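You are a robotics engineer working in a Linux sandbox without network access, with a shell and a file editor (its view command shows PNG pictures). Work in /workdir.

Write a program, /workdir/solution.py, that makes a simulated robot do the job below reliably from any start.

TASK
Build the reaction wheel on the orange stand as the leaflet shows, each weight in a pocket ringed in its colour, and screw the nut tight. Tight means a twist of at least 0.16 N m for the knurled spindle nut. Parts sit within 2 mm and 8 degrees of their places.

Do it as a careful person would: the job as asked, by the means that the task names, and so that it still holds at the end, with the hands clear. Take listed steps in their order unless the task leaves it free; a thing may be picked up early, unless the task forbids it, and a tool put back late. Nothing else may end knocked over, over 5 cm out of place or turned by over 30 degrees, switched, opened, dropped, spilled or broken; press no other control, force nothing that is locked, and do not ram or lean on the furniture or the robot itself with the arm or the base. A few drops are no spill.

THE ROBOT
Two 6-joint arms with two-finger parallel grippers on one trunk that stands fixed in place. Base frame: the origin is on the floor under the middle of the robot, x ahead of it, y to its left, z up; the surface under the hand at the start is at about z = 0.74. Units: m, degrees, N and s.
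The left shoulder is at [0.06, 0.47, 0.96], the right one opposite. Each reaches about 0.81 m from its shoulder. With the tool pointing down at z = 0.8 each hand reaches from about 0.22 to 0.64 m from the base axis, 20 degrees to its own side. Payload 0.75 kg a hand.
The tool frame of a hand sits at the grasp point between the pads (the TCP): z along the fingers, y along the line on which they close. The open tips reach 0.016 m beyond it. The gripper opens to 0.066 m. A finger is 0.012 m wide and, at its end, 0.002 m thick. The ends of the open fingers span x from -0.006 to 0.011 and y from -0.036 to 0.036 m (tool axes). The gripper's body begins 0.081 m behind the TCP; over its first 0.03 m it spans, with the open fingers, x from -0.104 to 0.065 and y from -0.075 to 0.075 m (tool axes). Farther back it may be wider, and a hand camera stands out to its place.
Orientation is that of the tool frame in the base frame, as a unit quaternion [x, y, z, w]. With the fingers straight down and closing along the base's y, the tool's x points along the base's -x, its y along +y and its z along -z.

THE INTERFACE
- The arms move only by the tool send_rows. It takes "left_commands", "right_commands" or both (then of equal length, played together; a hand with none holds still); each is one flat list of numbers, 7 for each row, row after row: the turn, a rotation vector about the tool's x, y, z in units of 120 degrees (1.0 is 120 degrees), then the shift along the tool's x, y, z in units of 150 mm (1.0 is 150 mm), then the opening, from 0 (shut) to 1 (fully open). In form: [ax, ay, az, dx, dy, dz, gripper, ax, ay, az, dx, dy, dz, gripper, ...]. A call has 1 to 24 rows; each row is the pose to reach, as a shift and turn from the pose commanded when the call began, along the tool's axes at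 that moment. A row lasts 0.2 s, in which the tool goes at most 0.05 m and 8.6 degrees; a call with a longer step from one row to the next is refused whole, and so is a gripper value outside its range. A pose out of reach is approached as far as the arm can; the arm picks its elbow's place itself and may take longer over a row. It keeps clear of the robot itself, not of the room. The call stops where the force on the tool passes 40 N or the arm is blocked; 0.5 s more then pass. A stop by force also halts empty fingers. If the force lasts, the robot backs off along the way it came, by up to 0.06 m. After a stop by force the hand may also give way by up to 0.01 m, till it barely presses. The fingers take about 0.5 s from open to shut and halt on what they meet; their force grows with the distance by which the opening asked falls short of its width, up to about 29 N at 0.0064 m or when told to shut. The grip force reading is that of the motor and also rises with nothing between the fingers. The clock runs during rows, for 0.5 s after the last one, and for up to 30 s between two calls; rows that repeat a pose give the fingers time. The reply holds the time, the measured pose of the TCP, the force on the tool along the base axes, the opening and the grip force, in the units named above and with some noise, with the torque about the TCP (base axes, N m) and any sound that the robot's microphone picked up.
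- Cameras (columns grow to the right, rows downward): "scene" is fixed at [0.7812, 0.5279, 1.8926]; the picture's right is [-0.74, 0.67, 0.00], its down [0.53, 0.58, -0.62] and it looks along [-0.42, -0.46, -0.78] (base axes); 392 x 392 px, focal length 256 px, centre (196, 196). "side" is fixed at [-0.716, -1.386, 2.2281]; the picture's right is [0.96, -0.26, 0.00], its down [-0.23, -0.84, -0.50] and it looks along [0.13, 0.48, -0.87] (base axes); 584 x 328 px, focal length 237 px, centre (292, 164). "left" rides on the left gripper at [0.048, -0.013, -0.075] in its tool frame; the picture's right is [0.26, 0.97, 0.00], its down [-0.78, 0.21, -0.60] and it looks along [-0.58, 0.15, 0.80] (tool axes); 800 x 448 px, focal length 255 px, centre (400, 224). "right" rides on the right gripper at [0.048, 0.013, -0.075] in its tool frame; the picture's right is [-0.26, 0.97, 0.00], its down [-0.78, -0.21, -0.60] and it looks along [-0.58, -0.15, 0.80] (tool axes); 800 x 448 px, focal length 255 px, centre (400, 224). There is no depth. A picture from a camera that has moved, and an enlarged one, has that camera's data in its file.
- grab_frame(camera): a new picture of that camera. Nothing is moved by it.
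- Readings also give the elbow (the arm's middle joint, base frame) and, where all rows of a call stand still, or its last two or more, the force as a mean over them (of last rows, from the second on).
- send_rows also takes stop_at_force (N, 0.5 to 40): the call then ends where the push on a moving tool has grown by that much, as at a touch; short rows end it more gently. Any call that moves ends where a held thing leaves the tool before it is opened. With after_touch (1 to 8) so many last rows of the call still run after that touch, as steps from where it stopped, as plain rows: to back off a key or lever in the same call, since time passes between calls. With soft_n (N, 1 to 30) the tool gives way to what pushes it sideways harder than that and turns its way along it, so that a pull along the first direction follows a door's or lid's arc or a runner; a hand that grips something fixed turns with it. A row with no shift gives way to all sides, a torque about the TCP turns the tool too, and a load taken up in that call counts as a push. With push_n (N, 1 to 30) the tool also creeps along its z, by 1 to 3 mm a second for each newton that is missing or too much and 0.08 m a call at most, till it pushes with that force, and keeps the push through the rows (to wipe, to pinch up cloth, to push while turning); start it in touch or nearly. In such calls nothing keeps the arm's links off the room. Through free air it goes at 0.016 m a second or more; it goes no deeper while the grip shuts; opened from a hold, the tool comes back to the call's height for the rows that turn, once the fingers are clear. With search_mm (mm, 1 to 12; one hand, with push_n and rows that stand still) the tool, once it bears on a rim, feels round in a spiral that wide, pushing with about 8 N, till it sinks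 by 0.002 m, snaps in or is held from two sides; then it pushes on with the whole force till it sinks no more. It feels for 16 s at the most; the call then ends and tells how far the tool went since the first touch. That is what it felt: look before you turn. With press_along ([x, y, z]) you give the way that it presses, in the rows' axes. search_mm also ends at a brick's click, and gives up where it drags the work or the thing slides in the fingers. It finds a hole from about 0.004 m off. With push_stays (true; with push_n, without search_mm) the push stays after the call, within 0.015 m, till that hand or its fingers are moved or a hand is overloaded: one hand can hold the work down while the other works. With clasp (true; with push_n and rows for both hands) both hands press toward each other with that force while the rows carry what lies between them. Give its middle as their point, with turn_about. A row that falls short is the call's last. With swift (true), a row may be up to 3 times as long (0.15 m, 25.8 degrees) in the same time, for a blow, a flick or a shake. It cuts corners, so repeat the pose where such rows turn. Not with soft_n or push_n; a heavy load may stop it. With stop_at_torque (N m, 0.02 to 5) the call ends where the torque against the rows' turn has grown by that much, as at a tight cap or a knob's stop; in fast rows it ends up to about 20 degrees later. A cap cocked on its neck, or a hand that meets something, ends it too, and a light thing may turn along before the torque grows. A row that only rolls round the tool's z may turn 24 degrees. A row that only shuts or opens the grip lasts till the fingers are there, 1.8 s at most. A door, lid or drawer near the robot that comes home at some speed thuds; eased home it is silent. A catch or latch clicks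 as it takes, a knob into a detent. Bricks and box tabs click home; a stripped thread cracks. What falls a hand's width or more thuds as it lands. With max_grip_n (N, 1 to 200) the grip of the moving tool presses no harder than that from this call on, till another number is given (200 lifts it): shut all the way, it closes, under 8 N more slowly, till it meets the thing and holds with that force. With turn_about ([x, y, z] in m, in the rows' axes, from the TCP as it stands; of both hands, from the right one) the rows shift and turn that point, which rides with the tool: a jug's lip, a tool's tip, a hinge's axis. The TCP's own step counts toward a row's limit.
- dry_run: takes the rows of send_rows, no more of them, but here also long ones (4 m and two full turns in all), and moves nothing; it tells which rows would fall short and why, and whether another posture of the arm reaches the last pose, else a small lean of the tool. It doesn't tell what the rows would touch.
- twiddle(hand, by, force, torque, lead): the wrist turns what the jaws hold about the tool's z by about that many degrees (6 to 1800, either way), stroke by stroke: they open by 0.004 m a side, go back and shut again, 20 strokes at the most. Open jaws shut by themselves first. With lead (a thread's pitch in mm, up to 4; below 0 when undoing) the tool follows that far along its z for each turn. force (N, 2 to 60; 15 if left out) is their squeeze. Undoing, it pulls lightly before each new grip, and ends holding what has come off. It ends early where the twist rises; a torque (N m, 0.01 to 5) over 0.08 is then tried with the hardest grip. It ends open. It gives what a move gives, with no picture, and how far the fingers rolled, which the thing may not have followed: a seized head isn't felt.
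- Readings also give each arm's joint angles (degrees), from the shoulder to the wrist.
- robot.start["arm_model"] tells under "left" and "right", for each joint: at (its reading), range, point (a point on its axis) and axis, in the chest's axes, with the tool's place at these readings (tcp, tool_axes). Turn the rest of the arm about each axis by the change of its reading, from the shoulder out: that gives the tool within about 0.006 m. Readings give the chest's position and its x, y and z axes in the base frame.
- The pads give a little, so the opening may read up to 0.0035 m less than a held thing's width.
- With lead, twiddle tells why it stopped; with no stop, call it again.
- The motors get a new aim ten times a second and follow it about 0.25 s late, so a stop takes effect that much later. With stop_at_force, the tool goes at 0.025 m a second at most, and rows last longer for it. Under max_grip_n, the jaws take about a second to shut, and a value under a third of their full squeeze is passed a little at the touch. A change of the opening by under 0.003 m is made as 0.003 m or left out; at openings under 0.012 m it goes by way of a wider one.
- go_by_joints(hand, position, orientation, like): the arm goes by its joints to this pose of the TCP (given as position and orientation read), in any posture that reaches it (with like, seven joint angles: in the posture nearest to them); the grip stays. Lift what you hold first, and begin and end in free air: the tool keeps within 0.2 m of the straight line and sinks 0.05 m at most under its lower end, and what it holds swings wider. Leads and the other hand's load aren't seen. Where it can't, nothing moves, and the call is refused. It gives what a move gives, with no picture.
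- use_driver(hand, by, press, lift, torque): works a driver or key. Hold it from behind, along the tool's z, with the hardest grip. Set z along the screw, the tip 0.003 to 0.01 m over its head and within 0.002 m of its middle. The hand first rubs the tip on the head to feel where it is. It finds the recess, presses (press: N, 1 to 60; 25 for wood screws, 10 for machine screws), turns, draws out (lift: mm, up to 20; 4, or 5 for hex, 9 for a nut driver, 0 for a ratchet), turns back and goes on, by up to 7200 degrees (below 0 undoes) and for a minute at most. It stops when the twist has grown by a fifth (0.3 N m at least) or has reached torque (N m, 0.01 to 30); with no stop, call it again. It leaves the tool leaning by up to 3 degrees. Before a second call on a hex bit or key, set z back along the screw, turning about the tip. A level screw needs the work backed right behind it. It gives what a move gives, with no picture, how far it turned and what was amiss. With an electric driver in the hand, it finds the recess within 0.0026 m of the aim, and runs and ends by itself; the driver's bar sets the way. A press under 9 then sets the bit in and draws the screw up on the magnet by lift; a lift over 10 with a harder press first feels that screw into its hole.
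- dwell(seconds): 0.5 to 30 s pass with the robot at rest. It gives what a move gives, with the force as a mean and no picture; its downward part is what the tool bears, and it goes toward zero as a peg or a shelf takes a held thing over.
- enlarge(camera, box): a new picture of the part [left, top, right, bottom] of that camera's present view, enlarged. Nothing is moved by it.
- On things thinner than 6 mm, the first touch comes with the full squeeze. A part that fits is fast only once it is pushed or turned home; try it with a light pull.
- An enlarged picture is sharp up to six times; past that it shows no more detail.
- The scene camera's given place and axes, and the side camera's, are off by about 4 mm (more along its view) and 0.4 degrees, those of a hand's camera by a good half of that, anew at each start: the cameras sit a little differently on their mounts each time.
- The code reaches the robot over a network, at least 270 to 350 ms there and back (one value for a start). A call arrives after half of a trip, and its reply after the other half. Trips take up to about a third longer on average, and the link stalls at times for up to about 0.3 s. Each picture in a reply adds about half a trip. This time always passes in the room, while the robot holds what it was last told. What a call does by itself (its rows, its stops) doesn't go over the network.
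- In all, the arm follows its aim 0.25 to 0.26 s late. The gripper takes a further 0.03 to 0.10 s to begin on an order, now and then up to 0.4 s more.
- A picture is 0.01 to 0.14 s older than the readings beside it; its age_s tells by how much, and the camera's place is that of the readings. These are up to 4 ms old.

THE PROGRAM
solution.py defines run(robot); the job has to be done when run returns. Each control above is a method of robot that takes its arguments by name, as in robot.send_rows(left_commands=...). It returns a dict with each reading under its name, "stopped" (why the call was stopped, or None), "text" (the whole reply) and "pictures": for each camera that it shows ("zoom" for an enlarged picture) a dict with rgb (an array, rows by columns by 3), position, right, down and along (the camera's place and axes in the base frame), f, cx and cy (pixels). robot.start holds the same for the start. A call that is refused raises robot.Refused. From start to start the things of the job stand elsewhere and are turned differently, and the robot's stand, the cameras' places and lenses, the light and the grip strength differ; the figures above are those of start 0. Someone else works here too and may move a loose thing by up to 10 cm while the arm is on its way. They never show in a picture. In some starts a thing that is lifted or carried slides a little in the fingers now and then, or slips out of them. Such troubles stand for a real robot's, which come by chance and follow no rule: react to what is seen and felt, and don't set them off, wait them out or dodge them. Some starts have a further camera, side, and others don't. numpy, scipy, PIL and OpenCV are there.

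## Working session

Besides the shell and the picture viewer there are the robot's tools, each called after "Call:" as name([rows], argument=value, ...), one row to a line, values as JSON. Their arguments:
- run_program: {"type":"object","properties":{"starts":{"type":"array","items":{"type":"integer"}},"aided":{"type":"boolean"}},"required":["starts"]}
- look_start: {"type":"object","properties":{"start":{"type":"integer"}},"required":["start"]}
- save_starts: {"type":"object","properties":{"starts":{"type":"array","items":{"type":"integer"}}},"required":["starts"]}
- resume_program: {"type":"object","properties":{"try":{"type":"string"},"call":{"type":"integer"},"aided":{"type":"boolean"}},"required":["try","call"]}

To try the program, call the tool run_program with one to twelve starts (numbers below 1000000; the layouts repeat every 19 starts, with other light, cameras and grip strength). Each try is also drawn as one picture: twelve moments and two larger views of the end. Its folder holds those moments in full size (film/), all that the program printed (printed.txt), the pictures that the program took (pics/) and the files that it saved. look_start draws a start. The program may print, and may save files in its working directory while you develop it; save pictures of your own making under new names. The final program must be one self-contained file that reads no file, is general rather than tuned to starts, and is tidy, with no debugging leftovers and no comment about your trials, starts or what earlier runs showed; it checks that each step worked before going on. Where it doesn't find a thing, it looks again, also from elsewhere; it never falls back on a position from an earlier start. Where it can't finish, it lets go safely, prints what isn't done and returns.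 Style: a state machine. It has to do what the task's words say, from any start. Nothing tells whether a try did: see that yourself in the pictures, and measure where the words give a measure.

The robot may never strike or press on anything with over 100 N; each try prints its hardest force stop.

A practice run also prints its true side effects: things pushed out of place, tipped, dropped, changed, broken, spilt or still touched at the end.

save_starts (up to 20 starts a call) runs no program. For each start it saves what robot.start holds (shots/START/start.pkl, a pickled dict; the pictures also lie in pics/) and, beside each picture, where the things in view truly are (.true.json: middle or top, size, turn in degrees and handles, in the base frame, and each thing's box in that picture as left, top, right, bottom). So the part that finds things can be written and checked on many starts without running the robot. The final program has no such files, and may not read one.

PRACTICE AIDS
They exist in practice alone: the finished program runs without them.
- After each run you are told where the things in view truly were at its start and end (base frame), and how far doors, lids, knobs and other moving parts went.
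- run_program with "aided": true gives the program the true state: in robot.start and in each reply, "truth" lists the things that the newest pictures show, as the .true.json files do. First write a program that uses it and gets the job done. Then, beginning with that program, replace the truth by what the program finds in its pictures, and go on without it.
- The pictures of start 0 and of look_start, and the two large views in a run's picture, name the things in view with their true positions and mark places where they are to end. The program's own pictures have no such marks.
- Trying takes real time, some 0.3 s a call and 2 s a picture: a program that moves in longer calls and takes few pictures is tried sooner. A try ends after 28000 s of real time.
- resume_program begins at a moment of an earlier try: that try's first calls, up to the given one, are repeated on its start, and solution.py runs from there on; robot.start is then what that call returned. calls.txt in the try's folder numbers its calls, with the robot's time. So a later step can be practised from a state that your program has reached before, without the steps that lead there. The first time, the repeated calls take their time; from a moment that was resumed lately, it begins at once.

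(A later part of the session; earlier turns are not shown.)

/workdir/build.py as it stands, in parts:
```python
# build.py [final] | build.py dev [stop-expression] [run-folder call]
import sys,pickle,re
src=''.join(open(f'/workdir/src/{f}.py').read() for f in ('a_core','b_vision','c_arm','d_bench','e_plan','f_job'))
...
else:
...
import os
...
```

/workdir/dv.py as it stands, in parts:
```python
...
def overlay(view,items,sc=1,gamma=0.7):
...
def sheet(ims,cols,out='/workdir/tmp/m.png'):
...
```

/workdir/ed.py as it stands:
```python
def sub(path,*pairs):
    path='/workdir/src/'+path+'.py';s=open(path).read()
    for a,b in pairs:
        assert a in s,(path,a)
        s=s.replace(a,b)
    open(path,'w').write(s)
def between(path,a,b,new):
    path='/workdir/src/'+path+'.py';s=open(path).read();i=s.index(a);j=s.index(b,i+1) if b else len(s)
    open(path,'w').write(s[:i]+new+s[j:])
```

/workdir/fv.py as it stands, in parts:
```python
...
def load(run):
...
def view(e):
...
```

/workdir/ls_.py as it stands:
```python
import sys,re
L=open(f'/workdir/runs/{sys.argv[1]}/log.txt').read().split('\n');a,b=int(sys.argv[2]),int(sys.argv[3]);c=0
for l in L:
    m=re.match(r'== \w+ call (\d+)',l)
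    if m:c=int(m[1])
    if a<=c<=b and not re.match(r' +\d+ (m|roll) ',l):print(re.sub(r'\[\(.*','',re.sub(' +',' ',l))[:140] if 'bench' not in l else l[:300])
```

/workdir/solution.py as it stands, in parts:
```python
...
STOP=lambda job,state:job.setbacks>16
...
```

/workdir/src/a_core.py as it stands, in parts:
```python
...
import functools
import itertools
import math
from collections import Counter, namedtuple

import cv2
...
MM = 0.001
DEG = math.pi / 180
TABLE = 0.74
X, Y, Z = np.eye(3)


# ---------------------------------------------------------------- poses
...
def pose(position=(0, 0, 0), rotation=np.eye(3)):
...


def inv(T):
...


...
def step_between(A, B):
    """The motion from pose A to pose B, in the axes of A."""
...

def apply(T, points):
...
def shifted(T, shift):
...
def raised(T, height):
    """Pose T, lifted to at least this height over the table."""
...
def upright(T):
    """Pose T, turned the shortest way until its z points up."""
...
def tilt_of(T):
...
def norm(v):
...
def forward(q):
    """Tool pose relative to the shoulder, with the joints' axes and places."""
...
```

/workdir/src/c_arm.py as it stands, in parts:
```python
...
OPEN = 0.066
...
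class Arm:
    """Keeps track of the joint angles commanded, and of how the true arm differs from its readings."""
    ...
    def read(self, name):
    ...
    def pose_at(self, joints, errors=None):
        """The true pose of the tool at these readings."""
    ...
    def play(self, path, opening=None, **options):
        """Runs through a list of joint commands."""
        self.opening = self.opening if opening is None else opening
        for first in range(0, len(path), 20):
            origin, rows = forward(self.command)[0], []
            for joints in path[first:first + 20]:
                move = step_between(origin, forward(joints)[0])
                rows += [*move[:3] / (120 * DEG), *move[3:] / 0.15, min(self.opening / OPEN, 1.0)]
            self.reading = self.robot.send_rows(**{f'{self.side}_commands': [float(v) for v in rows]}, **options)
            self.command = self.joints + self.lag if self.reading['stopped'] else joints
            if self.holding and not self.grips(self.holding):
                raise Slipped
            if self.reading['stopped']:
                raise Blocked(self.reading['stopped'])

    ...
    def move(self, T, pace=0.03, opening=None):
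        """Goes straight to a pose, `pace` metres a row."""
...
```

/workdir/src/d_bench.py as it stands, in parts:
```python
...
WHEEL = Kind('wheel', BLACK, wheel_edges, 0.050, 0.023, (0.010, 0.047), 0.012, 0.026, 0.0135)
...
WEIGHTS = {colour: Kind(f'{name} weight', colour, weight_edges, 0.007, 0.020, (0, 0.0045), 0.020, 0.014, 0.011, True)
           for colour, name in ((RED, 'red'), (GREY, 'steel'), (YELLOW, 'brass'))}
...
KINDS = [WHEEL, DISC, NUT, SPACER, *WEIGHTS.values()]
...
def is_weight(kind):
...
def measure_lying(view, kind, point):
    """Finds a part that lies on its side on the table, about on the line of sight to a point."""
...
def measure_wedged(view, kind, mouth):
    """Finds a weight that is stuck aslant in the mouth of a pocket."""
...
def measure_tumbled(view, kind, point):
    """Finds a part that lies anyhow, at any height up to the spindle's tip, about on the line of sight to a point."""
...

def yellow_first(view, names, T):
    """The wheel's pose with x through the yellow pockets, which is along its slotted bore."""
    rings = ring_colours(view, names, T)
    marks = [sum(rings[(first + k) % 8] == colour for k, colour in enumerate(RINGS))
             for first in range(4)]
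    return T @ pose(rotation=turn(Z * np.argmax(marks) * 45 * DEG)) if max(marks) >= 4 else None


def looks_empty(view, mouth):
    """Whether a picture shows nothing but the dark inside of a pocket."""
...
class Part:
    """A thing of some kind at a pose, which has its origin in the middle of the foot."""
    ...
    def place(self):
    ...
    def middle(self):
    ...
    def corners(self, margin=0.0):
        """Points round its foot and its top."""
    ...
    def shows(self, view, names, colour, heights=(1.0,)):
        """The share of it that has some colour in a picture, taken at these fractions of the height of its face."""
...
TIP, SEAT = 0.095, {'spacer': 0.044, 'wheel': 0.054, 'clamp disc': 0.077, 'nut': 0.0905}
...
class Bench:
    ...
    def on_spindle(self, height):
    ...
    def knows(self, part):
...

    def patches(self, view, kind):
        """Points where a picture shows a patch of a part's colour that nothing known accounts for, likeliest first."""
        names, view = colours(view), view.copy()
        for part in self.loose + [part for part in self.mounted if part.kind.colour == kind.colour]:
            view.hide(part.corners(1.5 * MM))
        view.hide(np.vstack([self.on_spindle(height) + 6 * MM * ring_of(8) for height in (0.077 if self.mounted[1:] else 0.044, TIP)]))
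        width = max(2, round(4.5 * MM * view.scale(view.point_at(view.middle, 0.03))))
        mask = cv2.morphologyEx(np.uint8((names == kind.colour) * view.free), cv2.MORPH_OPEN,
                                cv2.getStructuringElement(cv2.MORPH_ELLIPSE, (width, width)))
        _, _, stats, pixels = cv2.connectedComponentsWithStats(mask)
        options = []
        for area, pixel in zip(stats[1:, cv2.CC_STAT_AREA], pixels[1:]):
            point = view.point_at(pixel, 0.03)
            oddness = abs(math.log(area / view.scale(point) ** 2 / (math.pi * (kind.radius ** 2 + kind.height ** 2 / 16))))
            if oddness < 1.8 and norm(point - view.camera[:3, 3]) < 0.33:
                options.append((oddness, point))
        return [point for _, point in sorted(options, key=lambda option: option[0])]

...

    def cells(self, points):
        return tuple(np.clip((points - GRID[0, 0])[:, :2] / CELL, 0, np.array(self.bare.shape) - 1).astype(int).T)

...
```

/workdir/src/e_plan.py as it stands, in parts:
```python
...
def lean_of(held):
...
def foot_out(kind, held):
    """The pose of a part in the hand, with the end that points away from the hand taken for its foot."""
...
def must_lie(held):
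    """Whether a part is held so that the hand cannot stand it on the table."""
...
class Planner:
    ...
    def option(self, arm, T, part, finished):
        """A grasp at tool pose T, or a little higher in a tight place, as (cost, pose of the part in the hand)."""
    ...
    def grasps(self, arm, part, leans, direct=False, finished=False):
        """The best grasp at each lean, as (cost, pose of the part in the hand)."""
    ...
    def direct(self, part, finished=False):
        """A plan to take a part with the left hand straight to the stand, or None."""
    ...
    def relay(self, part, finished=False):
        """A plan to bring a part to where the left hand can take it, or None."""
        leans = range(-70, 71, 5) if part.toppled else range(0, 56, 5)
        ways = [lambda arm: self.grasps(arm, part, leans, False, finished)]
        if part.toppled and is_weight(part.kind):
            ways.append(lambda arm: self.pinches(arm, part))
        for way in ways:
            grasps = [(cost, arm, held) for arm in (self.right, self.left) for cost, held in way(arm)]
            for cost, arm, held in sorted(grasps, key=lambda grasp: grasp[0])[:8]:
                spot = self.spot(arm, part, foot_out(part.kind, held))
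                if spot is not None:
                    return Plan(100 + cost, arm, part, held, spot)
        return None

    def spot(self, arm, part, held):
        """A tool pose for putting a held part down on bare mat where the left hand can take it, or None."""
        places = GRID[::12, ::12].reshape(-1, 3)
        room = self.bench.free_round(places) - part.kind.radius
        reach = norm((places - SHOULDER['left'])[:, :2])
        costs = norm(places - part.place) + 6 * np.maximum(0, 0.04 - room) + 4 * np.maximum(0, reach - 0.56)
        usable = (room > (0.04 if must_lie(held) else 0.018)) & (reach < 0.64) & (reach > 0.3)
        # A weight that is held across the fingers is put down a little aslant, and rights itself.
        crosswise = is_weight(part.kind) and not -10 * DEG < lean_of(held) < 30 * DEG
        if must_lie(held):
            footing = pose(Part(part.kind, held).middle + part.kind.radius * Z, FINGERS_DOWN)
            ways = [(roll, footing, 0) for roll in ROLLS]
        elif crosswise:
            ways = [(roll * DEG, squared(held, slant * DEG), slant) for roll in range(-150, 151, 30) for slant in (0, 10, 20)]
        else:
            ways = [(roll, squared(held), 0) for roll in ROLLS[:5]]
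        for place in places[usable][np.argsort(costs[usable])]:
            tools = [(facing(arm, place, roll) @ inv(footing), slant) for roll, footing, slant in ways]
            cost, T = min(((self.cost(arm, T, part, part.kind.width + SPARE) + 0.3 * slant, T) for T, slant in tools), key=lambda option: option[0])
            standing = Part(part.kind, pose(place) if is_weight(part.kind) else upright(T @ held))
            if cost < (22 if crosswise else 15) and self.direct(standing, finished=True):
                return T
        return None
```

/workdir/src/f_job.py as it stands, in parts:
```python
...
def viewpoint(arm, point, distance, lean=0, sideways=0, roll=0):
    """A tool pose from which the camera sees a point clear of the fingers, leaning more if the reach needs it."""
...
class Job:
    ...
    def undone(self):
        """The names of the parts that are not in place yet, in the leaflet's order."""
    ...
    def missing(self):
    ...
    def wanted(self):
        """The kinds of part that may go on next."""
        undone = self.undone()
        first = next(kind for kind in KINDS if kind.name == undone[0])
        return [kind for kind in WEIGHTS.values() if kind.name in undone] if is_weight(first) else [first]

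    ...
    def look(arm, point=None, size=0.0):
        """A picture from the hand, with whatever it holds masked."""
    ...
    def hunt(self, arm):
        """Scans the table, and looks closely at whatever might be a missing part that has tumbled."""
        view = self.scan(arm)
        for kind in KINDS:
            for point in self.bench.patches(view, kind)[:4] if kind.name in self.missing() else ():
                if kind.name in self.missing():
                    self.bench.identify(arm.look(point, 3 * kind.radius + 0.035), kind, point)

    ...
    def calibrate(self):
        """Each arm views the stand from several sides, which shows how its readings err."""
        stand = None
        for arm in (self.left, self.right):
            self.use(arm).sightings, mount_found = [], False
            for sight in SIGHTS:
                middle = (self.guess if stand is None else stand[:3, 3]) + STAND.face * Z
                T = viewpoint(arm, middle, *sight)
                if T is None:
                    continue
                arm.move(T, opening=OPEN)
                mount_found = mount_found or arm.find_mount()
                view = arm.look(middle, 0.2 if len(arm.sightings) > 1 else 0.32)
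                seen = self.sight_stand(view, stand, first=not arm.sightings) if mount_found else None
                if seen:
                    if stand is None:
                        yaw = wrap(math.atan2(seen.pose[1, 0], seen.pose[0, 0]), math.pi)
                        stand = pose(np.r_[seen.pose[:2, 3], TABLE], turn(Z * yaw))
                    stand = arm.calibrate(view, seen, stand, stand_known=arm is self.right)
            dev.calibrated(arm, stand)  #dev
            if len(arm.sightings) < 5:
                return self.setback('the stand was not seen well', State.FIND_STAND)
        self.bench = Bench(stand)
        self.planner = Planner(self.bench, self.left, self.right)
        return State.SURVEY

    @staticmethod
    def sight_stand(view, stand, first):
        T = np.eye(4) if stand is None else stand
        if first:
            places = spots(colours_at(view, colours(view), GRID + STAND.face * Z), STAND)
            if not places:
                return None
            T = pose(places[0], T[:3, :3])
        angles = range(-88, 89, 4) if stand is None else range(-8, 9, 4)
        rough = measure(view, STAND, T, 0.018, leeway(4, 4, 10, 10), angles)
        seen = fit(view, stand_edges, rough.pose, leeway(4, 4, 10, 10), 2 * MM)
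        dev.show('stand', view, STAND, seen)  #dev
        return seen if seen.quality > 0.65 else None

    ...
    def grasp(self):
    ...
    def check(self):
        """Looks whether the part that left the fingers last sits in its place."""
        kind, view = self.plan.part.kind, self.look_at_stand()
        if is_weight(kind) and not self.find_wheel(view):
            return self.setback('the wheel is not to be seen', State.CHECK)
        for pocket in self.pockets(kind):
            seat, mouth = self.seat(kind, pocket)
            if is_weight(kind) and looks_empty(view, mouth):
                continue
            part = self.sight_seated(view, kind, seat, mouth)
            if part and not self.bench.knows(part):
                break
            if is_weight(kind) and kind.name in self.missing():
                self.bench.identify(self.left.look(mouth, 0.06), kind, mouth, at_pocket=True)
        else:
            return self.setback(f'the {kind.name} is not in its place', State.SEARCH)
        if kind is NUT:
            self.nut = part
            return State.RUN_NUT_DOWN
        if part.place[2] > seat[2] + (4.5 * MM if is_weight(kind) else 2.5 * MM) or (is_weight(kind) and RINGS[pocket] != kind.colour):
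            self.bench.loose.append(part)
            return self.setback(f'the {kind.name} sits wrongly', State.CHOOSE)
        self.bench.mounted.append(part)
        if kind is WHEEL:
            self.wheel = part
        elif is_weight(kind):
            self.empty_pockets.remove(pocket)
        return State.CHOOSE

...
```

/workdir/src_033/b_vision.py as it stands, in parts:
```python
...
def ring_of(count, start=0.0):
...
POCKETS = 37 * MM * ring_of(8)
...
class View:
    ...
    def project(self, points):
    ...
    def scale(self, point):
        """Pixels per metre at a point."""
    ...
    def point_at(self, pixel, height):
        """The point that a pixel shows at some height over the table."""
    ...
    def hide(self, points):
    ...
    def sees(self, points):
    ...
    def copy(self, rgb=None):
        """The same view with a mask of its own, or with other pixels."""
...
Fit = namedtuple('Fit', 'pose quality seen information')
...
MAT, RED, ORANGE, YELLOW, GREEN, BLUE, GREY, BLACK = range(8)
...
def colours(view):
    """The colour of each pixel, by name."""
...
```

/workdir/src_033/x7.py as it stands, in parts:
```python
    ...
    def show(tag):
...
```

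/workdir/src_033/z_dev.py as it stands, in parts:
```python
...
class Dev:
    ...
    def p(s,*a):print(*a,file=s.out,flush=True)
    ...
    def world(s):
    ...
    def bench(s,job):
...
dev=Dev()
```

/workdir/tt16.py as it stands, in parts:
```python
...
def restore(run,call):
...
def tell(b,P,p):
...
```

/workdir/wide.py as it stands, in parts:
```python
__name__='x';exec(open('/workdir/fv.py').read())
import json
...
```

```bash
cd /workdir; python3 ls_.py 035_start11 218 232 | cut -c1-150|head -12;python3 ls_.py 035_start0 244 305 | cut -c1-130 | grep -v "bench\|CHOOSE\|APPR\|RECOV\|lost"; python3 ls_.py 035_start1 600 612 | cut -c1-130| grep -v "bench\|CHOOSE\|APPR\|RECOV\|lost"
```

```text
== RECOVER call 218 t326
 lost at [466.7 136.1 851.8] 0.0 
== CHECK call 222 t332
 #42 wheel wheel q 1.00 seen 0.96 off [-0.2 0.5 0.2] [-0. -0. 0.]
SETBACK 224 the steel weight is not in its place
== SEARCH call 224 t334
 #43 stray steel weight q 0.56 seen 1.00 off [-12.6 -0.3 37.3] [ 41.4 2.3 -147. ]
 #44 stray steel weight q 0.72 seen 1.00 off [-27.4 18.2 64.7] [-31.8 11.7 118.4]
 #45 stray steel weight q 0.59 seen 1.00 off [-1.3 10.5 44.5] [-23.6 12.4 90.4]
 #46 stray steel weight q 0.86 seen 1.00 off [-2.9 -0.2 31.3] [ 12.8 1.6 -120.1]
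  bench [('nut', 519, 300), ('red w', 391, 65), ('red w', 438, -183), ('steel', 497, -148), ('brass', 349, -107), ('clamp', 606, -106), ('steel', 563,
== CHOOSE call 229 t334
== CHECK call 248 t340
 #45 wheel wheel q 0.95 seen 0.92 off [-0.1 0.2 -0.2] [-0. -0. 0.2]
 #46 check brass weight q 0.28 seen 1.00 off [ 0.5 0.8 -2.2] [ 2.1 -1.9 -0. ]
 #47 check brass weight q 0.28 seen 1.00 off [ 0.5 0.8 -2.2] [ 2.1 -1.9 -0. ]
 #48 stray brass weight q 0.72 seen 1.00 off [ 1.1 -0.3 -5.4] [-23.3 12.2 128.1]
SETBACK 251 the brass weight is not in its place
== SEARCH call 251 t341
 plan left brass weight [492.4 72.6 801.6] cost 15.3 lean 31 joints [-38. 37. 85.9 -22.4 29.5 40.1] None
== GRASP call 254 t347
 #49 grasp brass weight q 0.25 seen 1.00 off [ 8.9 1.3 -4.7] [ 1. 3.7 -0.9]
SETBACK 257 the brass weight is not between the fingers
== CHECK call 261 t357
 #50 wheel wheel q 0.94 seen 0.92 off [0.1 0.3 0.1] [-0. 0. 0.]
 #51 check brass weight q 0.37 seen 1.00 off [ 0.3 1. -2.9] [3.2 0.4 0. ]
 #52 check brass weight q 0.37 seen 1.00 off [ 0.3 1. -2.9] [3.2 0.4 0. ]
 #53 stray brass weight q 0.68 seen 1.00 off [ 2.7 -1.2 -5.3] [-51.5 3.5 153.8]
SETBACK 264 the brass weight is not in its place
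== SEARCH call 264 t360
 plan left brass weight [494.1 72.1 801.8] cost 119.1 lean 22 joints [-46. 41.4 75.1 13. 47. 139.6] [351.1 112.9 740. ]
== GRASP call 268 t370
 #54 grasp brass weight q 0.66 seen 1.00 off [-1.1 -0.2 -0.8] [2.5 3.1 1.2]
 #55 held brass weight q 0.46 seen 0.64 foot [11.1 -0.6 23. ] change [ 1.5 -0.6 -3.6] [ 0.4 7.3 -0.1] gap 0.0125 29.1
SETBACK 282 the brass weight sits oddly in the fingers
== SET_DOWN call 282 t387
 !! SABOTAGE brass weight [424.5 90.7 874.6]
SETBACK 285 a part slipped out of the fingers
== CHECK call 289 t398
 #56 wheel wheel q 0.99 seen 0.92 off [-0.2 -0.2 -0.2] [ 0. 0. -0.1]
SETBACK 291 the brass weight is not in its place
== SEARCH call 291 t402
 #57 stray brass weight q 0.55 seen 1.00 off [-8.9 10.9 37.7] [-35.2 23.2 142.3]
 #58 stray brass weight q 0.61 seen 1.00 off [-11.3 -15.7 63. ] [-23.7 0.9 178.4]
 #59 stray brass weight q 0.98 seen 1.00 off [ -7.4 -5.5 -20.2] [-20.6 88.3 20.6]
 plan right brass weight [385.2 56.4 747. ] cost 138.3 lean 30 joints [ 62.5 55.1 64.6 -26.1 39. 56.6] [356.9 116.5 758.8]
== GRASP call 301 t431
 #60 grasp brass weight q 0.05 seen 1.00 off [-5.7 -5.8 -0.2] [-0.2 0.5 -4.4]
SETBACK 304 the brass weight is not between the fingers
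 plan left steel weight [361.9 18.4 740. ] cost 0.1 lean 15 joints [-56.5 43.8 81.3 1. 41.2 1.1] None
== GRASP call 608 t898
 #99 grasp steel weight q 0.00 seen 0.54 off [-2.4 -6. 0. ] [-0. -0. 0.]
SETBACK 611 the steel weight is not between the fingers
```

```bash
cd /workdir; cat > mv.py <<'E'
# mv.py cols scale run:idx ...
__name__='x';exec(open('/workdir/fv.py').read())
ims=[];C={};sc=float(sys.argv[2])
for a in sys.argv[3:]:
    r,i=a.split(':');F=C[r]=C.get(r) or load(r);e=F[int(i)]
    im=overlay(view(e),[(globals()[e['shape']],e['pose'])])[:,150:650].copy();im=cv2.resize(im,None,fx=sc,fy=sc,interpolation=cv2.INTER_AREA)
    cv2.putText(im,f"{a} {e['tag']} {e['quality']:.2f}",(4,14),0,0.5,(255,255,255),1);ims.append(im)
    K={k.name:k for k in KINDS}.get(e['kind']);c=apply(e['world'],Part(K,e['pose']).middle)
    t=min(e['truth'] or [dict(centre=[0,0,0],name='',tilt=0)],key=lambda t:norm(t['centre']-c)+(e['kind'].split()[-1] not in t['name']));print(a,t['name'][:8],(c-t['centre'])/MM,'tilt',t['tilt'],round(tilt_of(e['pose'])/DEG))
sheet(ims,int(sys.argv[1]))
E
python3 mv.py 4 0.75 035_start11:46 035_start11:47 035_start0:48 035_start0:49 035_start0:53 035_start0:54 035_start0:55 035_start0:59 035_start0:60 035_start1:99
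```

```text
035_start11:46 aluminiu [75.73 71.89 61.1 ] tilt 0 11
035_start11:47 aluminiu [78.15 79.01 65.07] tilt 0 9
035_start0:48 brass ri [12.26  2.5  -2.03] tilt 89 21
035_start0:49 brass ri [21.81  3.51 -6.59] tilt 89 18
035_start0:53 brass ri [10.36  0.5  -3.14] tilt 89 37
035_start0:54 brass ri [ 9.71 -0.13 -3.54] tilt 89 33
035_start0:55 brass ri [12.1  -2.81 -0.05] tilt 90 40
035_start0:59 brass ri [ 0.12 -0.14  2.76] tilt 90 90
035_start0:60 steel ri [19.82 -0.74 -3.32] tilt 0 91
035_start1:99 steel ri [49.54  4.41  0.  ] tilt 0 0
```

View /workdir/tmp/m.png

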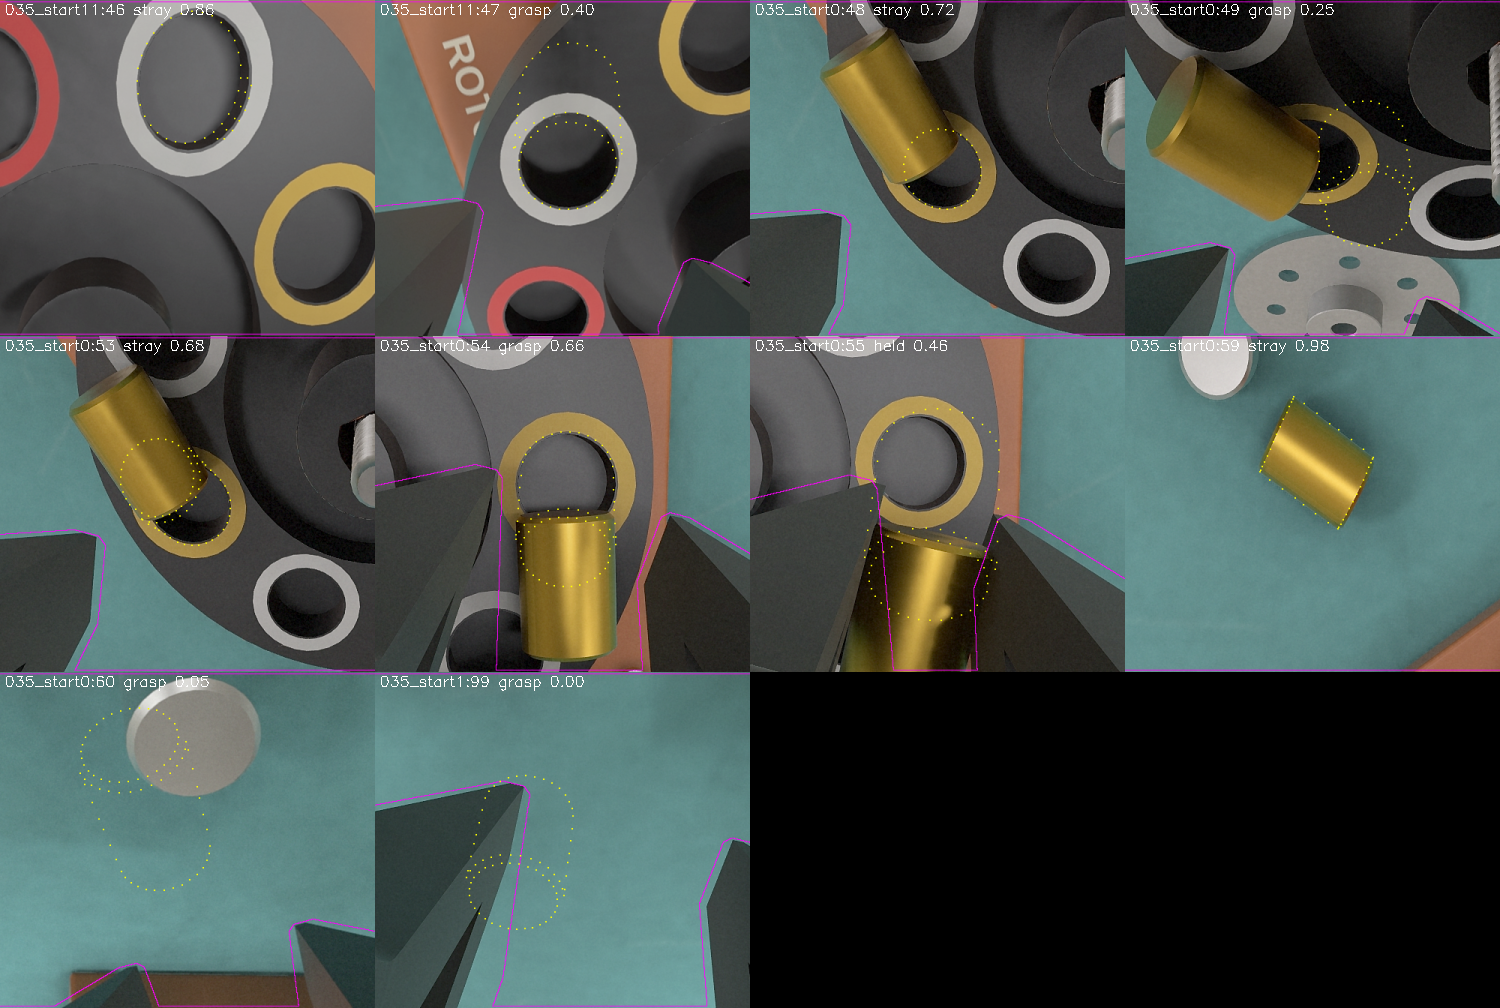

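```bash
cd /workdir; cat > p3.py <<'E'
from ed import *
between('d_bench','    def patches(','    def cells(','''    def mouths(self):
        """The mouths of the mounted wheel's pockets that hold no weight yet."""
        mouths = [mouth for wheel in self.mounted[1:2] for mouth in apply(wheel.pose, POCKETS + WHEEL.face * Z)]
        return [mouth for mouth in mouths if all(norm((part.place - mouth)[:2]) > 0.01 for part in self.mounted)]

    def patches(self, view, kind):
        """Points where a picture shows something like a part that nothing known accounts for, the likeliest first."""
        names, view, blocked = colours(view), view.copy(), []
        for part in self.loose + [part for part in self.mounted if part.kind.colour == kind.colour]:
            view.hide(part.corners(1.5 * MM))
        low = SEAT['clamp disc' if self.mounted[1:] else 'spacer']
        view.hide(np.vstack([self.on_spindle(height) + 6 * MM * ring_of(8) for height in (low, TIP)]))
        for mouth in self.mouths():
            if looks_empty(view, mouth):
                view.hide(mouth + 11.5 * MM * ring_of(16))
            elif view.sees(mouth + 5 * MM * ring_of(6)).all() and norm(mouth - view.camera[:3, 3]) < 0.2:
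                blocked.append(mouth)
        width = max(2, round(4.5 * MM * view.scale(view.point_at(view.middle, 0.03))))
        mask = cv2.morphologyEx(np.uint8((names == kind.colour) * view.free), cv2.MORPH_OPEN,
                                cv2.getStructuringElement(cv2.MORPH_ELLIPSE, (width, width)))
        _, _, stats, pixels = cv2.connectedComponentsWithStats(mask)
        expected, options = math.pi * (kind.radius ** 2 + kind.height ** 2 / 16), []
        for area, pixel in zip(stats[1:, cv2.CC_STAT_AREA], pixels[1:]):
            point = view.point_at(pixel, 0.03)
            oddness = abs(math.log(area / view.scale(point) ** 2 / expected))
            if oddness < 1.8 and norm(point - view.camera[:3, 3]) < 0.33:
                options.append((oddness, point))
        return [point for _, point in sorted(options, key=first)[:4]] + blocked * is_weight(kind)

    def identify(self, view, kind, point):
        """Takes in the part that an enlarged picture shows about a point, however it lies."""
        names, options = colours(view), [(measure_tumbled(view, kind, point), 0.8)]
        if is_weight(kind):
            options.append((measure_lying(view, kind, point), 0.7))
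            options += [(measure_wedged(view, kind, mouth), 0.7) for mouth in self.mouths()
                        if norm(view.project(mouth) - view.project(point)) < 12 * MM * view.scale(mouth)]
        for seen, bar in sorted(options, key=lambda option: option[1] - option[0].quality):
            dev.show('stray', view, kind, seen, pose(point))  #dev
            if seen.quality < bar:
                break
            part = self.settled(view, names, Part(kind, seen.pose)) if seen.seen > 0.6 else None
            if part and not self.knows(part):
                return self.loose.append(part)

    def settled(self, view, names, part):
        """A sighted part, made to rest on the table if it nearly does; None if its colour or its place belie it."""
        kind, heights = part.kind, (0.1, 0.3, 0.5, 0.7, 0.9)
        if part.shows(view, names, kind.colour, heights) < 0.3:
            return None
        if is_weight(kind) and part.shows(view, names, BLACK, heights) > (0.35 if kind.colour == GREY else 0.1):
            return None
        T = part.flipped if kind.reversible and part.pose[2, 2] < 0 else part.pose
        T = yellow_first(view, names, T) if kind is WHEEL else T
        if T is None:
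            return None
        part = Part(kind, upright(T) if tilt_of(T) < 4 * DEG else T)
        height, sight = part.corners()[:, 2].min() - TABLE, part.middle - view.camera[:3, 3]
        if height < 7 * MM:
            part.pose = shifted(part.pose, -height * sight / sight[2])
        borne = height < 0.025 or norm((part.middle - self.on_spindle(0))[:2]) < WHEEL.radius + kind.radius
        return part if borne and self.bare[self.cells(part.middle[None])].all() else None

''')
sub('a_core',("import itertools\nimport math\n","import itertools\nimport math\nimport operator\n"),("X, Y, Z = np.eye(3)\n","X, Y, Z = np.eye(3)\nfirst = operator.itemgetter(0)\n"))
sub('f_job',("self.bench.patches(view, kind)[:4] if","self.bench.patches(view, kind) if"),
('''            if is_weight(kind) and kind.name in self.missing():
                self.bench.identify(self.left.look(mouth, 0.06), kind, mouth, at_pocket=True)
''',''),
("        first = next(kind for kind in KINDS if kind.name == undone[0])\n        return [kind for kind in WEIGHTS.values() if kind.name in undone] if is_weight(first) else [first]",
 "        due = next(kind for kind in KINDS if kind.name == undone[0])\n        return [kind for kind in WEIGHTS.values() if kind.name in undone] if is_weight(due) else [due]"),
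("first=not arm.sightings","search=not arm.sightings"),("def sight_stand(view, stand, first):","def sight_stand(view, stand, search):"),("        if first:\n","        if search:\n"))
sub('d_bench',("rings[(first + k) % 8]","rings[(start + k) % 8]"),("             for first in range(4)]","             for start in range(4)]"),("def yellow_first","def yellow_first"))
sub('c_arm',("for first in range(0, len(path), 20):","for begin in range(0, len(path), 20):"),("path[first:first + 20]","path[begin:begin + 20]"))
sub('e_plan',("key=lambda option: option[0]","key=first"),("key=lambda grasp: grasp[0]","key=first"))
sub('e_plan',('''            standing = Part(part.kind, pose(place) if is_weight(part.kind) else upright(T @ held))
            if cost < (22 if crosswise else 15) and self.direct(standing, finished=True):
                return T
        return None
''','''            if cost < (22 if crosswise else 15) and self.serves(Part(part.kind, T @ held), must_lie(held)):
                return T
        return None

    def serves(self, part, lying):
        """Whether a part that is put down like this can be taken from there to its next place."""
        if lying:
            return any(cost < 35 for cost, _ in self.grasps(self.left, part, (-60, -50, 50, 60)))
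        return self.direct(Part(part.kind, upright(part.pose)), finished=True) is not None
'''))
E
python3 p3.py; grep -n "\bfirst\b" src/[a-f]_*.py | grep -v "key=first\|\"\"\"\|#"; python3 build.py dev; cat > tt19.py <<'E'
exec(open('/workdir/tt16.py').read())
b,P=restore('035_start11',266);p=[p for p in b.loose if p.stray and 'steel' in p.kind.name][0];print(tell(b,P,p),p.pose[:3,2]*100)
for arm in (P.left,P.right):
    G=sorted(P.grasps(arm,p,range(-70,71,5)),key=first);print([(round(c),round(lean_of(foot_out(p.kind,h))/DEG)) for c,h in G])
pl=P.relay(p);q=Part(p.kind,pl.spot@pl.held);b.loose.remove(p);b.loose.append(q);print(tell(b,P,q))
E
python3 tt19.py
```

```text
src/a_core.py:18:first = operator.itemgetter(0)
1807 lines
steel weight mid [-139.2   76.9    7. ] tilt 90: left cost 101 toollean 0 rel 90 endwise 0 lie 1 pad [-0.  0. 10.] 1.1s [ 73.2 -68.2   0. ]
[]
[]
steel weight mid [-196.4  126.8    7. ] tilt 90: left cost 114 toollean 30 rel 60 endwise 0 lie 0 pad [ 1.2  0.  17.3] 0.3s
```

```bash
cd /workdir; cat > src/x15.py <<'E'

# sabotage: let one kind of part fall at the end of its way to the spindle
_play=Arm.play;_sab=dict(done=0)
def play(self,path,opening=None,**options):
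    kind=self.holding
    if kind and kind.name in DROP and len(path)>3 and norm((self.pose_at(path[-1])[:3,3]-dev.job.bench.on_spindle(0))[:2])<0.02 and norm((self.pose[:3,3]-dev.job.bench.on_spindle(0))[:2])>0.05:
        DROP.remove(kind.name);rng=np.random.default_rng()
        keep=self.opening;k=max(1,len(path)-int(rng.integers(1,5)));origin=forward(self.command)[0];rows=[];path=path+[path[-1]]*2
        for i,q in enumerate(path):
            m=step_between(origin,forward(q)[0]);rows+=[*m[:3]/(120*DEG),*m[3:]/.15,0 if i<k else (kind.width+rng.uniform(.004,.012))/OPEN]
        self.reading=self.robot.send_rows(**{f'{self.side}_commands':[float(v) for v in rows]});self.command=self.joints+self.lag if self.reading['stopped'] else path[-1]
        dev.p('  !! SABOTAGE',kind.name,k,len(path));self.opening=0.0;self.holding=None;_play(self,[self.command]*6);self.holding=kind
        T=[t for t in self.robot.grab_frame(camera='scene')['truth']+self.robot.grab_frame(camera='left')['truth'] if kind.name.split()[-1] in t['name']]
        print('fell',kind.name,k-len(path)+2,T and ((np.array(T[0]['centre'])-[.492,.11,.74])/MM,'tilt',T[0]['tilt']))
        if SHOTS:
            job=dev.job;self.holding=None;self.move(raised(self.pose,.16),opening=OPEN)
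            c=apply(inv(dev.world()),np.array(T[0]['centre']))
            for roll in (0,80):
                self.move(viewpoint(self,c,.2,roll=roll));v=self.look(c,3*kind.radius+.035);dev.show('fell',v,kind,Fit(pose(c),0,0,0))
            raise StopIteration
        raise Slipped
    return _play(self,path,opening,**options)
Arm.play=play
E
mk(){ cp src/x15.py src/x15r.py; echo "DROP=$1;SHOTS=$2" >> src/x15r.py; }; grep -n "== MOUNT" runs/035_start2/log.txt | sed -n '2p;$p'; grep -n "plan.*\(wheel\|clamp\|nut\)" -A8 runs/035_start2/log.txt | grep "plan\|MOUNT" | cut -c1-80; python3 ls_.py 035_start2 120 160 | grep "==" ; cat > mk.sh <<'E'
cp src/x15.py src/x15r.py; echo "DROP=$1;SHOTS=$2" >> src/x15r.py; X=x15r python3 build.py dev "${STOP:-job.setbacks>16}" $3 $4
E
```

```text
107:== MOUNT call 168 t241
628:== MOUNT call 810 t1118
87:  plan left wheel [565.  341.8 740. ] cost 1.4 lean 0 joints [-14.   47.9  71
538:  plan right clamp disc [ 587.8 -112.7  740. ] cost 106.3 lean 20 joints [32
559:  plan left clamp disc [358.1  13.3 740. ] cost 0.1 lean 0 joints [-56.6  53
594:  plan left nut [599.4 152.7 740. ] cost 109.6 lean 20 joints [-25.7  61.4  
615:  plan left nut [557.9 242.9 740. ] cost 0.1 lean 0 joints [-24.3  53.4  62.
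== CHECK call 143 t210
== CHOOSE call 145 t212
== APPROACH call 145 t212
== GRASP call 147 t216
```

```bash
cd /workdir; bash mk.sh "['wheel']" 1 035_start2 168
```

```text
1831 lines
```

Call:
resume_program(try="035_start2", call=168, aided=true)

```text
start 2: the program ran to its end; ended at 258 s after 12 calls; force stops 0; side effects: none; picture: runs/036_start2/film.png
truly, at the start (base frame, m): spacer ring middle [0.385, 0.199, 0.745], turned -86.0 degrees; pocketed reaction wheel middle [0.565, 0.341, 0.751], turned -38.0 degrees; brass rim weight middle [0.399, 0.042, 0.75], turned -60.0 degrees; steel rim weight middle [0.54, 0.008, 0.75], turned -87.0 degrees; aluminium rim weight middle [0.338, -0.079, 0.75], turned -116.0 degrees; steel rim weight middle [0.503, -0.071, 0.75], turned -117.0 degrees; brass rim weight middle [0.371, -0.099, 0.75], turned -103.0 degrees; steel rim weight middle [0.388, -0.134, 0.75], turned -122.0 degrees; aluminium rim weight middle [0.576, -0.003, 0.75], turned -116.0 degrees; clamp disc middle [0.587, -0.112, 0.746], turned -101.0 degrees; knurled spindle nut middle [0.6, 0.153, 0.747], turned -94.0 degrees
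truly, at the end (base frame, m): spacer ring middle [0.492, 0.11, 0.789], turned -86.0 degrees; pocketed reaction wheel middle [0.527, 0.231, 0.751], turned 41.0 degrees; brass rim weight middle [0.399, 0.042, 0.75], turned -60.0 degrees; aluminium rim weight middle [0.338, -0.079, 0.75], turned -116.0 degrees; brass rim weight middle [0.371, -0.099, 0.75], turned -103.0 degrees; steel rim weight middle [0.388, -0.134, 0.75], turned -122.0 degrees; steel rim weight middle [0.577, 0.037, 0.75], turned -61.0 degrees; clamp disc middle [0.587, -0.112, 0.746], turned -101.0 degrees; knurled spindle nut middle [0.6, 0.153, 0.747], turned -94.0 degrees; leaflet middle [0.781, 0.172, 0.873], turned -97.0 degrees
fell wheel -1 (array([ 35., 121.,  11.]), 'tilt', 180)
real 197 s, cpu 1 s, 180 calls, 6 pictures
```

Call:
resume_program(try="035_start2", call=168, aided=true)

```text
start 2: the program ran to its end; ended at 259 s after 12 calls; force stops 0; side effects: none; picture: runs/037_start2/film.png
truly, at the start (base frame, m): spacer ring middle [0.385, 0.199, 0.745], turned -86.0 degrees; pocketed reaction wheel middle [0.565, 0.341, 0.751], turned -38.0 degrees; brass rim weight middle [0.399, 0.042, 0.75], turned -60.0 degrees; steel rim weight middle [0.54, 0.008, 0.75], turned -87.0 degrees; aluminium rim weight middle [0.338, -0.079, 0.75], turned -116.0 degrees; steel rim weight middle [0.503, -0.071, 0.75], turned -117.0 degrees; brass rim weight middle [0.371, -0.099, 0.75], turned -103.0 degrees; steel rim weight middle [0.388, -0.134, 0.75], turned -122.0 degrees; aluminium rim weight middle [0.576, -0.003, 0.75], turned -116.0 degrees; clamp disc middle [0.587, -0.112, 0.746], turned -101.0 degrees; knurled spindle nut middle [0.6, 0.153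, 0.747], turned -94.0 degrees
truly, at the end (base frame, m): spacer ring middle [0.492, 0.11, 0.789], turned -86.0 degrees; pocketed reaction wheel middle [0.499, 0.138, 0.801], turned -56.0 degrees; brass rim weight middle [0.399, 0.042, 0.75], turned -60.0 degrees; steel rim weight middle [0.54, 0.008, 0.75], turned -87.0 degrees; aluminium rim weight middle [0.338, -0.079, 0.75], turned -116.0 degrees; brass rim weight middle [0.371, -0.099, 0.75], turned -103.0 degrees; steel rim weight middle [0.388, -0.134, 0.75], turned -122.0 degrees; aluminium rim weight middle [0.576, -0.003, 0.75], turned -116.0 degrees; steel rim weight middle [0.577, 0.037, 0.75], turned -61.0 degrees; clamp disc middle [0.587, -0.112, 0.746], turned -101.0 degrees; knurled spindle nut middle [0.6, 0.153, 0.747], turned -94.0 degrees; leaflet middle [0.781, 0.172, 0.873], turned -97.0 degrees
fell wheel -2 (array([ 7., 28., 61.]), 'tilt', 69)
real 19 s, cpu 1 s, 180 calls, 6 pictures
```

Call:
resume_program(try="035_start2", call=168, aided=true)

```text
start 2: the program ran to its end; ended at 258 s after 12 calls; force stops 0; side effects: none; picture: runs/038_start2/film.png
truly, at the start (base frame, m): spacer ring middle [0.385, 0.199, 0.745], turned -86.0 degrees; pocketed reaction wheel middle [0.565, 0.341, 0.751], turned -38.0 degrees; brass rim weight middle [0.399, 0.042, 0.75], turned -60.0 degrees; steel rim weight middle [0.54, 0.008, 0.75], turned -87.0 degrees; aluminium rim weight middle [0.338, -0.079, 0.75], turned -116.0 degrees; steel rim weight middle [0.503, -0.071, 0.75], turned -117.0 degrees; brass rim weight middle [0.371, -0.099, 0.75], turned -103.0 degrees; steel rim weight middle [0.388, -0.134, 0.75], turned -122.0 degrees; aluminium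 rim weight middle [0.576, -0.003, 0.75], turned -116.0 degrees; clamp disc middle [0.587, -0.112, 0.746], turned -101.0 degrees; knurled spindle nut middle [0.6, 0.153, 0.747], turned -94.0 degrees
truly, at the end (base frame, m): spacer ring middle [0.492, 0.11, 0.789], turned -86.0 degrees; pocketed reaction wheel middle [0.505, 0.135, 0.8], turned -57.0 degrees; brass rim weight middle [0.399, 0.042, 0.75], turned -60.0 degrees; steel rim weight middle [0.54, 0.008, 0.75], turned -87.0 degrees; aluminium rim weight middle [0.338, -0.079, 0.75], turned -116.0 degrees; brass rim weight middle [0.371, -0.099, 0.75], turned -103.0 degrees; steel rim weight middle [0.388, -0.134, 0.75], turned -122.0 degrees; aluminium rim weight middle [0.576, -0.003, 0.75], turned -116.0 degrees; steel rim weight middle [0.577, 0.037, 0.75], turned -61.0 degrees; clamp disc middle [0.587, -0.112, 0.746], turned -101.0 degrees; knurled spindle nut middle [0.6, 0.153, 0.747], turned -94.0 degrees; leaflet middle [0.781, 0.172, 0.873], turned -97.0 degrees
fell wheel -2 (array([13., 25., 60.]), 'tilt', 70)
real 17 s, cpu 1 s, 180 calls, 6 pictures
```

Call:
resume_program(try="035_start2", call=168, aided=true)

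```text
start 2: the program ran to its end; ended at 259 s after 12 calls; force stops 0; side effects: none; picture: runs/039_start2/film.png
truly, at the start (base frame, m): spacer ring middle [0.385, 0.199, 0.745], turned -86.0 degrees; pocketed reaction wheel middle [0.565, 0.341, 0.751], turned -38.0 degrees; brass rim weight middle [0.399, 0.042, 0.75], turned -60.0 degrees; steel rim weight middle [0.54, 0.008, 0.75], turned -87.0 degrees; aluminium rim weight middle [0.338, -0.079, 0.75], turned -116.0 degrees; steel rim weight middle [0.503, -0.071, 0.75], turned -117.0 degrees; brass rim weight middle [0.371, -0.099, 0.75], turned -103.0 degrees; steel rim weight middle [0.388, -0.134, 0.75], turned -122.0 degrees; aluminium rim weight middle [0.576, -0.003, 0.75], turned -116.0 degrees; clamp disc middle [0.587, -0.112, 0.746], turned -101.0 degrees; knurled spindle nut middle [0.6, 0.153, 0.747], turned -94.0 degrees
truly, at the end (base frame, m): spacer ring middle [0.492, 0.11, 0.789], turned -86.0 degrees; pocketed reaction wheel middle [0.506, 0.194, 0.759], turned -90.0 degrees; brass rim weight middle [0.399, 0.042, 0.75], turned -60.0 degrees; aluminium rim weight middle [0.338, -0.079, 0.75], turned -116.0 degrees; brass rim weight middle [0.371, -0.099, 0.75], turned -103.0 degrees; steel rim weight middle [0.388, -0.134, 0.75], turned -122.0 degrees; steel rim weight middle [0.577, 0.037, 0.75], turned -61.0 degrees; clamp disc middle [0.587, -0.112, 0.746], turned -101.0 degrees; knurled spindle nut middle [0.6, 0.153, 0.747], turned -94.0 degrees; leaflet middle [0.781, 0.172, 0.873], turned -97.0 degrees
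fell wheel -4 (array([14., 84., 19.]), 'tilt', 9)
real 20 s, cpu 1 s, 180 calls, 6 pictures
```

Call:
resume_program(try="035_start2", call=168, aided=true)

```text
start 2: the program ran to its end; ended at 258 s after 12 calls; force stops 0; side effects: none; picture: runs/040_start2/film.png
truly, at the start (base frame, m): spacer ring middle [0.385, 0.199, 0.745], turned -86.0 degrees; pocketed reaction wheel middle [0.565, 0.341, 0.751], turned -38.0 degrees; brass rim weight middle [0.399, 0.042, 0.75], turned -60.0 degrees; steel rim weight middle [0.54, 0.008, 0.75], turned -87.0 degrees; aluminium rim weight middle [0.338, -0.079, 0.75], turned -116.0 degrees; steel rim weight middle [0.503, -0.071, 0.75], turned -117.0 degrees; brass rim weight middle [0.371, -0.099, 0.75], turned -103.0 degrees; steel rim weight middle [0.388, -0.134, 0.75], turned -122.0 degrees; aluminium rim weight middle [0.576, -0.003, 0.75], turned -116.0 degrees; clamp disc middle [0.587, -0.112, 0.746], turned -101.0 degrees; knurled spindle nut middle [0.6, 0.153, 0.747], turned -94.0 degrees
truly, at the end (base frame, m): spacer ring middle [0.492, 0.11, 0.789], turned -86.0 degrees; pocketed reaction wheel middle [0.499, 0.138, 0.801], turned -52.0 degrees; brass rim weight middle [0.399, 0.042, 0.75], turned -60.0 degrees; steel rim weight middle [0.54, 0.008, 0.75], turned -87.0 degrees; aluminium rim weight middle [0.338, -0.079, 0.75], turned -116.0 degrees; brass rim weight middle [0.371, -0.099, 0.75], turned -103.0 degrees; steel rim weight middle [0.388, -0.134, 0.75], turned -122.0 degrees; aluminium rim weight middle [0.576, -0.003, 0.75], turned -116.0 degrees; steel rim weight middle [0.577, 0.037, 0.75], turned -61.0 degrees; clamp disc middle [0.587, -0.112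, 0.746], turned -101.0 degrees; knurled spindle nut middle [0.6, 0.153, 0.747], turned -94.0 degrees; leaflet middle [0.781, 0.172, 0.873], turned -97.0 degrees
fell wheel -2 (array([ 7., 28., 61.]), 'tilt', 69)
real 12 s, cpu 1 s, 180 calls, 6 pictures
```

```bash
cd /workdir; cat > fell.py <<'E'
__name__='x';exec(open('/workdir/fv.py').read())
ims=[]
for r in sys.argv[2:]:
    for e in load(r):
        if e['tag']=='fell':ims.append(cv2.resize((255*np.clip(view(e).rgb/255,0,1)**.7).astype('u1')[:,170:630],None,fx=.8,fy=.8,interpolation=cv2.INTER_AREA))
sheet(ims,int(sys.argv[1]))
E
python3 fell.py 4 036_start2 037_start2 038_start2 039_start2
```

```text
(no output)
```

View /workdir/tmp/m.png

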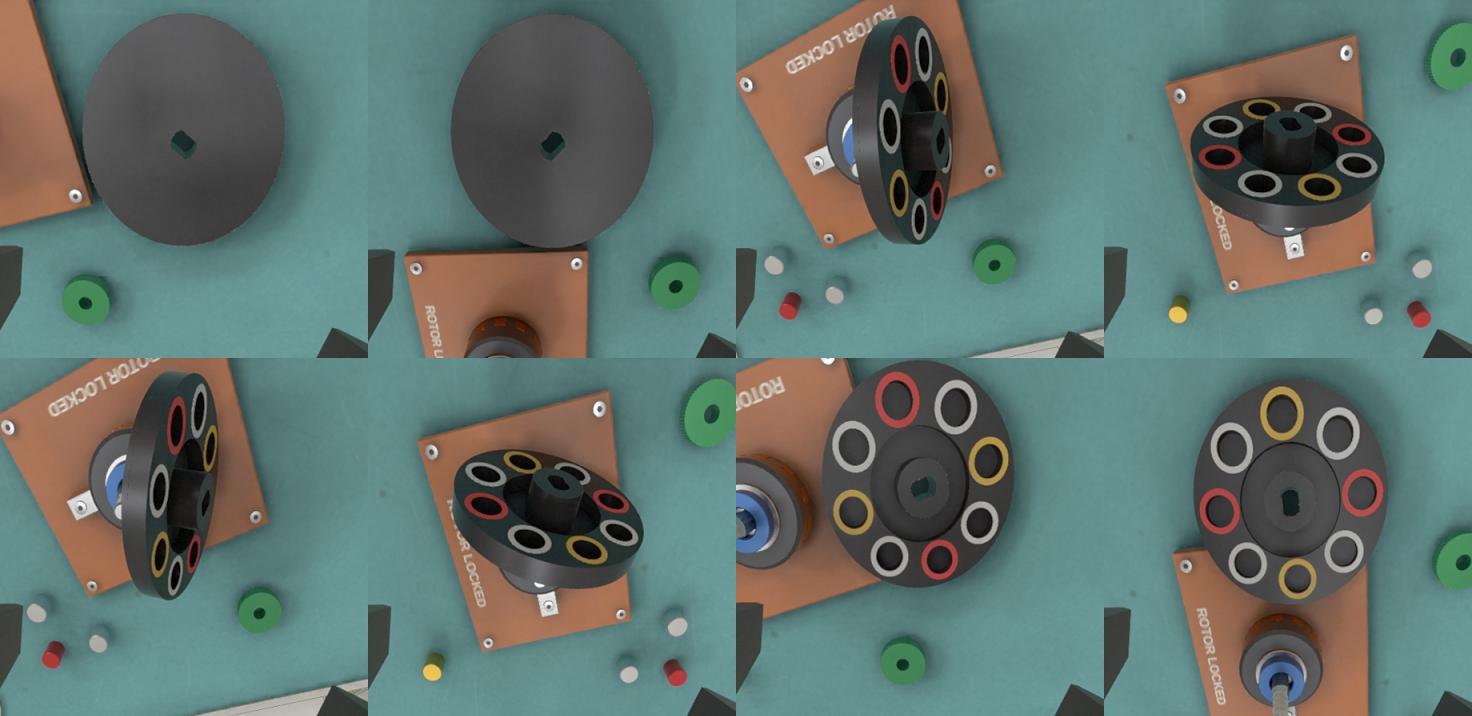

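```bash
cd /workdir; sed -n 538,630p runs/035_start2/log.txt | grep "==" | tr '\n' ';'; bash mk.sh "['nut']" 1 035_start2 810
```

```text
== APPROACH call 692 t960;== GRASP call 696 t965;== SET_DOWN call 709 t965;== CHOOSE call 722 t965;== APPROACH call 722 t965;== GRASP call 726 t1012;== MOUNT call 739 t1028;== CHECK call 763 t1059;== CHOOSE call 765 t1060;== APPROACH call 765 t1060;== GRASP call 767 t1063;== SET_DOWN call 780 t1079;== CHOOSE call 794 t1099;== APPROACH call 794 t1099;== GRASP call 796 t1101;== MOUNT call 810 t1118;1831 lines
```

Call:
resume_program(try="035_start2", call=810, aided=true)

```text
start 2: the program ran to its end; ended at 1135 s after 12 calls; force stops 0; side effects: none; picture: runs/041_start2/film.png
truly, at the start (base frame, m): spacer ring middle [0.385, 0.199, 0.745], turned -86.0 degrees; pocketed reaction wheel middle [0.565, 0.341, 0.751], turned -38.0 degrees; brass rim weight middle [0.399, 0.042, 0.75], turned -60.0 degrees; steel rim weight middle [0.54, 0.008, 0.75], turned -87.0 degrees; aluminium rim weight middle [0.338, -0.079, 0.75], turned -116.0 degrees; steel rim weight middle [0.503, -0.071, 0.75], turned -117.0 degrees; brass rim weight middle [0.371, -0.099, 0.75], turned -103.0 degrees; steel rim weight middle [0.388, -0.134, 0.75], turned -122.0 degrees; aluminium rim weight middle [0.576, -0.003, 0.75], turned -116.0 degrees; clamp disc middle [0.587, -0.112, 0.746], turned -101.0 degrees; knurled spindle nut middle [0.6, 0.153, 0.747], turned -94.0 degrees
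truly, at the end (base frame, m): pocketed reaction wheel middle [0.492, 0.11, 0.805], turned -92.0 degrees; brass rim weight middle [0.493, 0.147, 0.807], turned 45.0 degrees; aluminium rim weight middle [0.455, 0.111, 0.807], turned -98.0 degrees; steel rim weight middle [0.466, 0.084, 0.807], turned -103.0 degrees; brass rim weight middle [0.491, 0.073, 0.807], turned -87.0 degrees; steel rim weight middle [0.467, 0.136, 0.807], turned -94.0 degrees; steel rim weight middle [0.519, 0.135, 0.807], turned -29.0 degrees; clamp disc middle [0.492, 0.11, 0.823], turned -61.0 degrees; knurled spindle nut middle [0.529, 0.219, 0.747], turned 40.0 degrees; leaflet middle [0.781, 0.172, 0.873], turned -97.0 degrees
fell nut -4 (array([ 37., 109.,   7.]), 'tilt', 180)
real 457 s, cpu 1 s, 822 calls, 6 pictures
```

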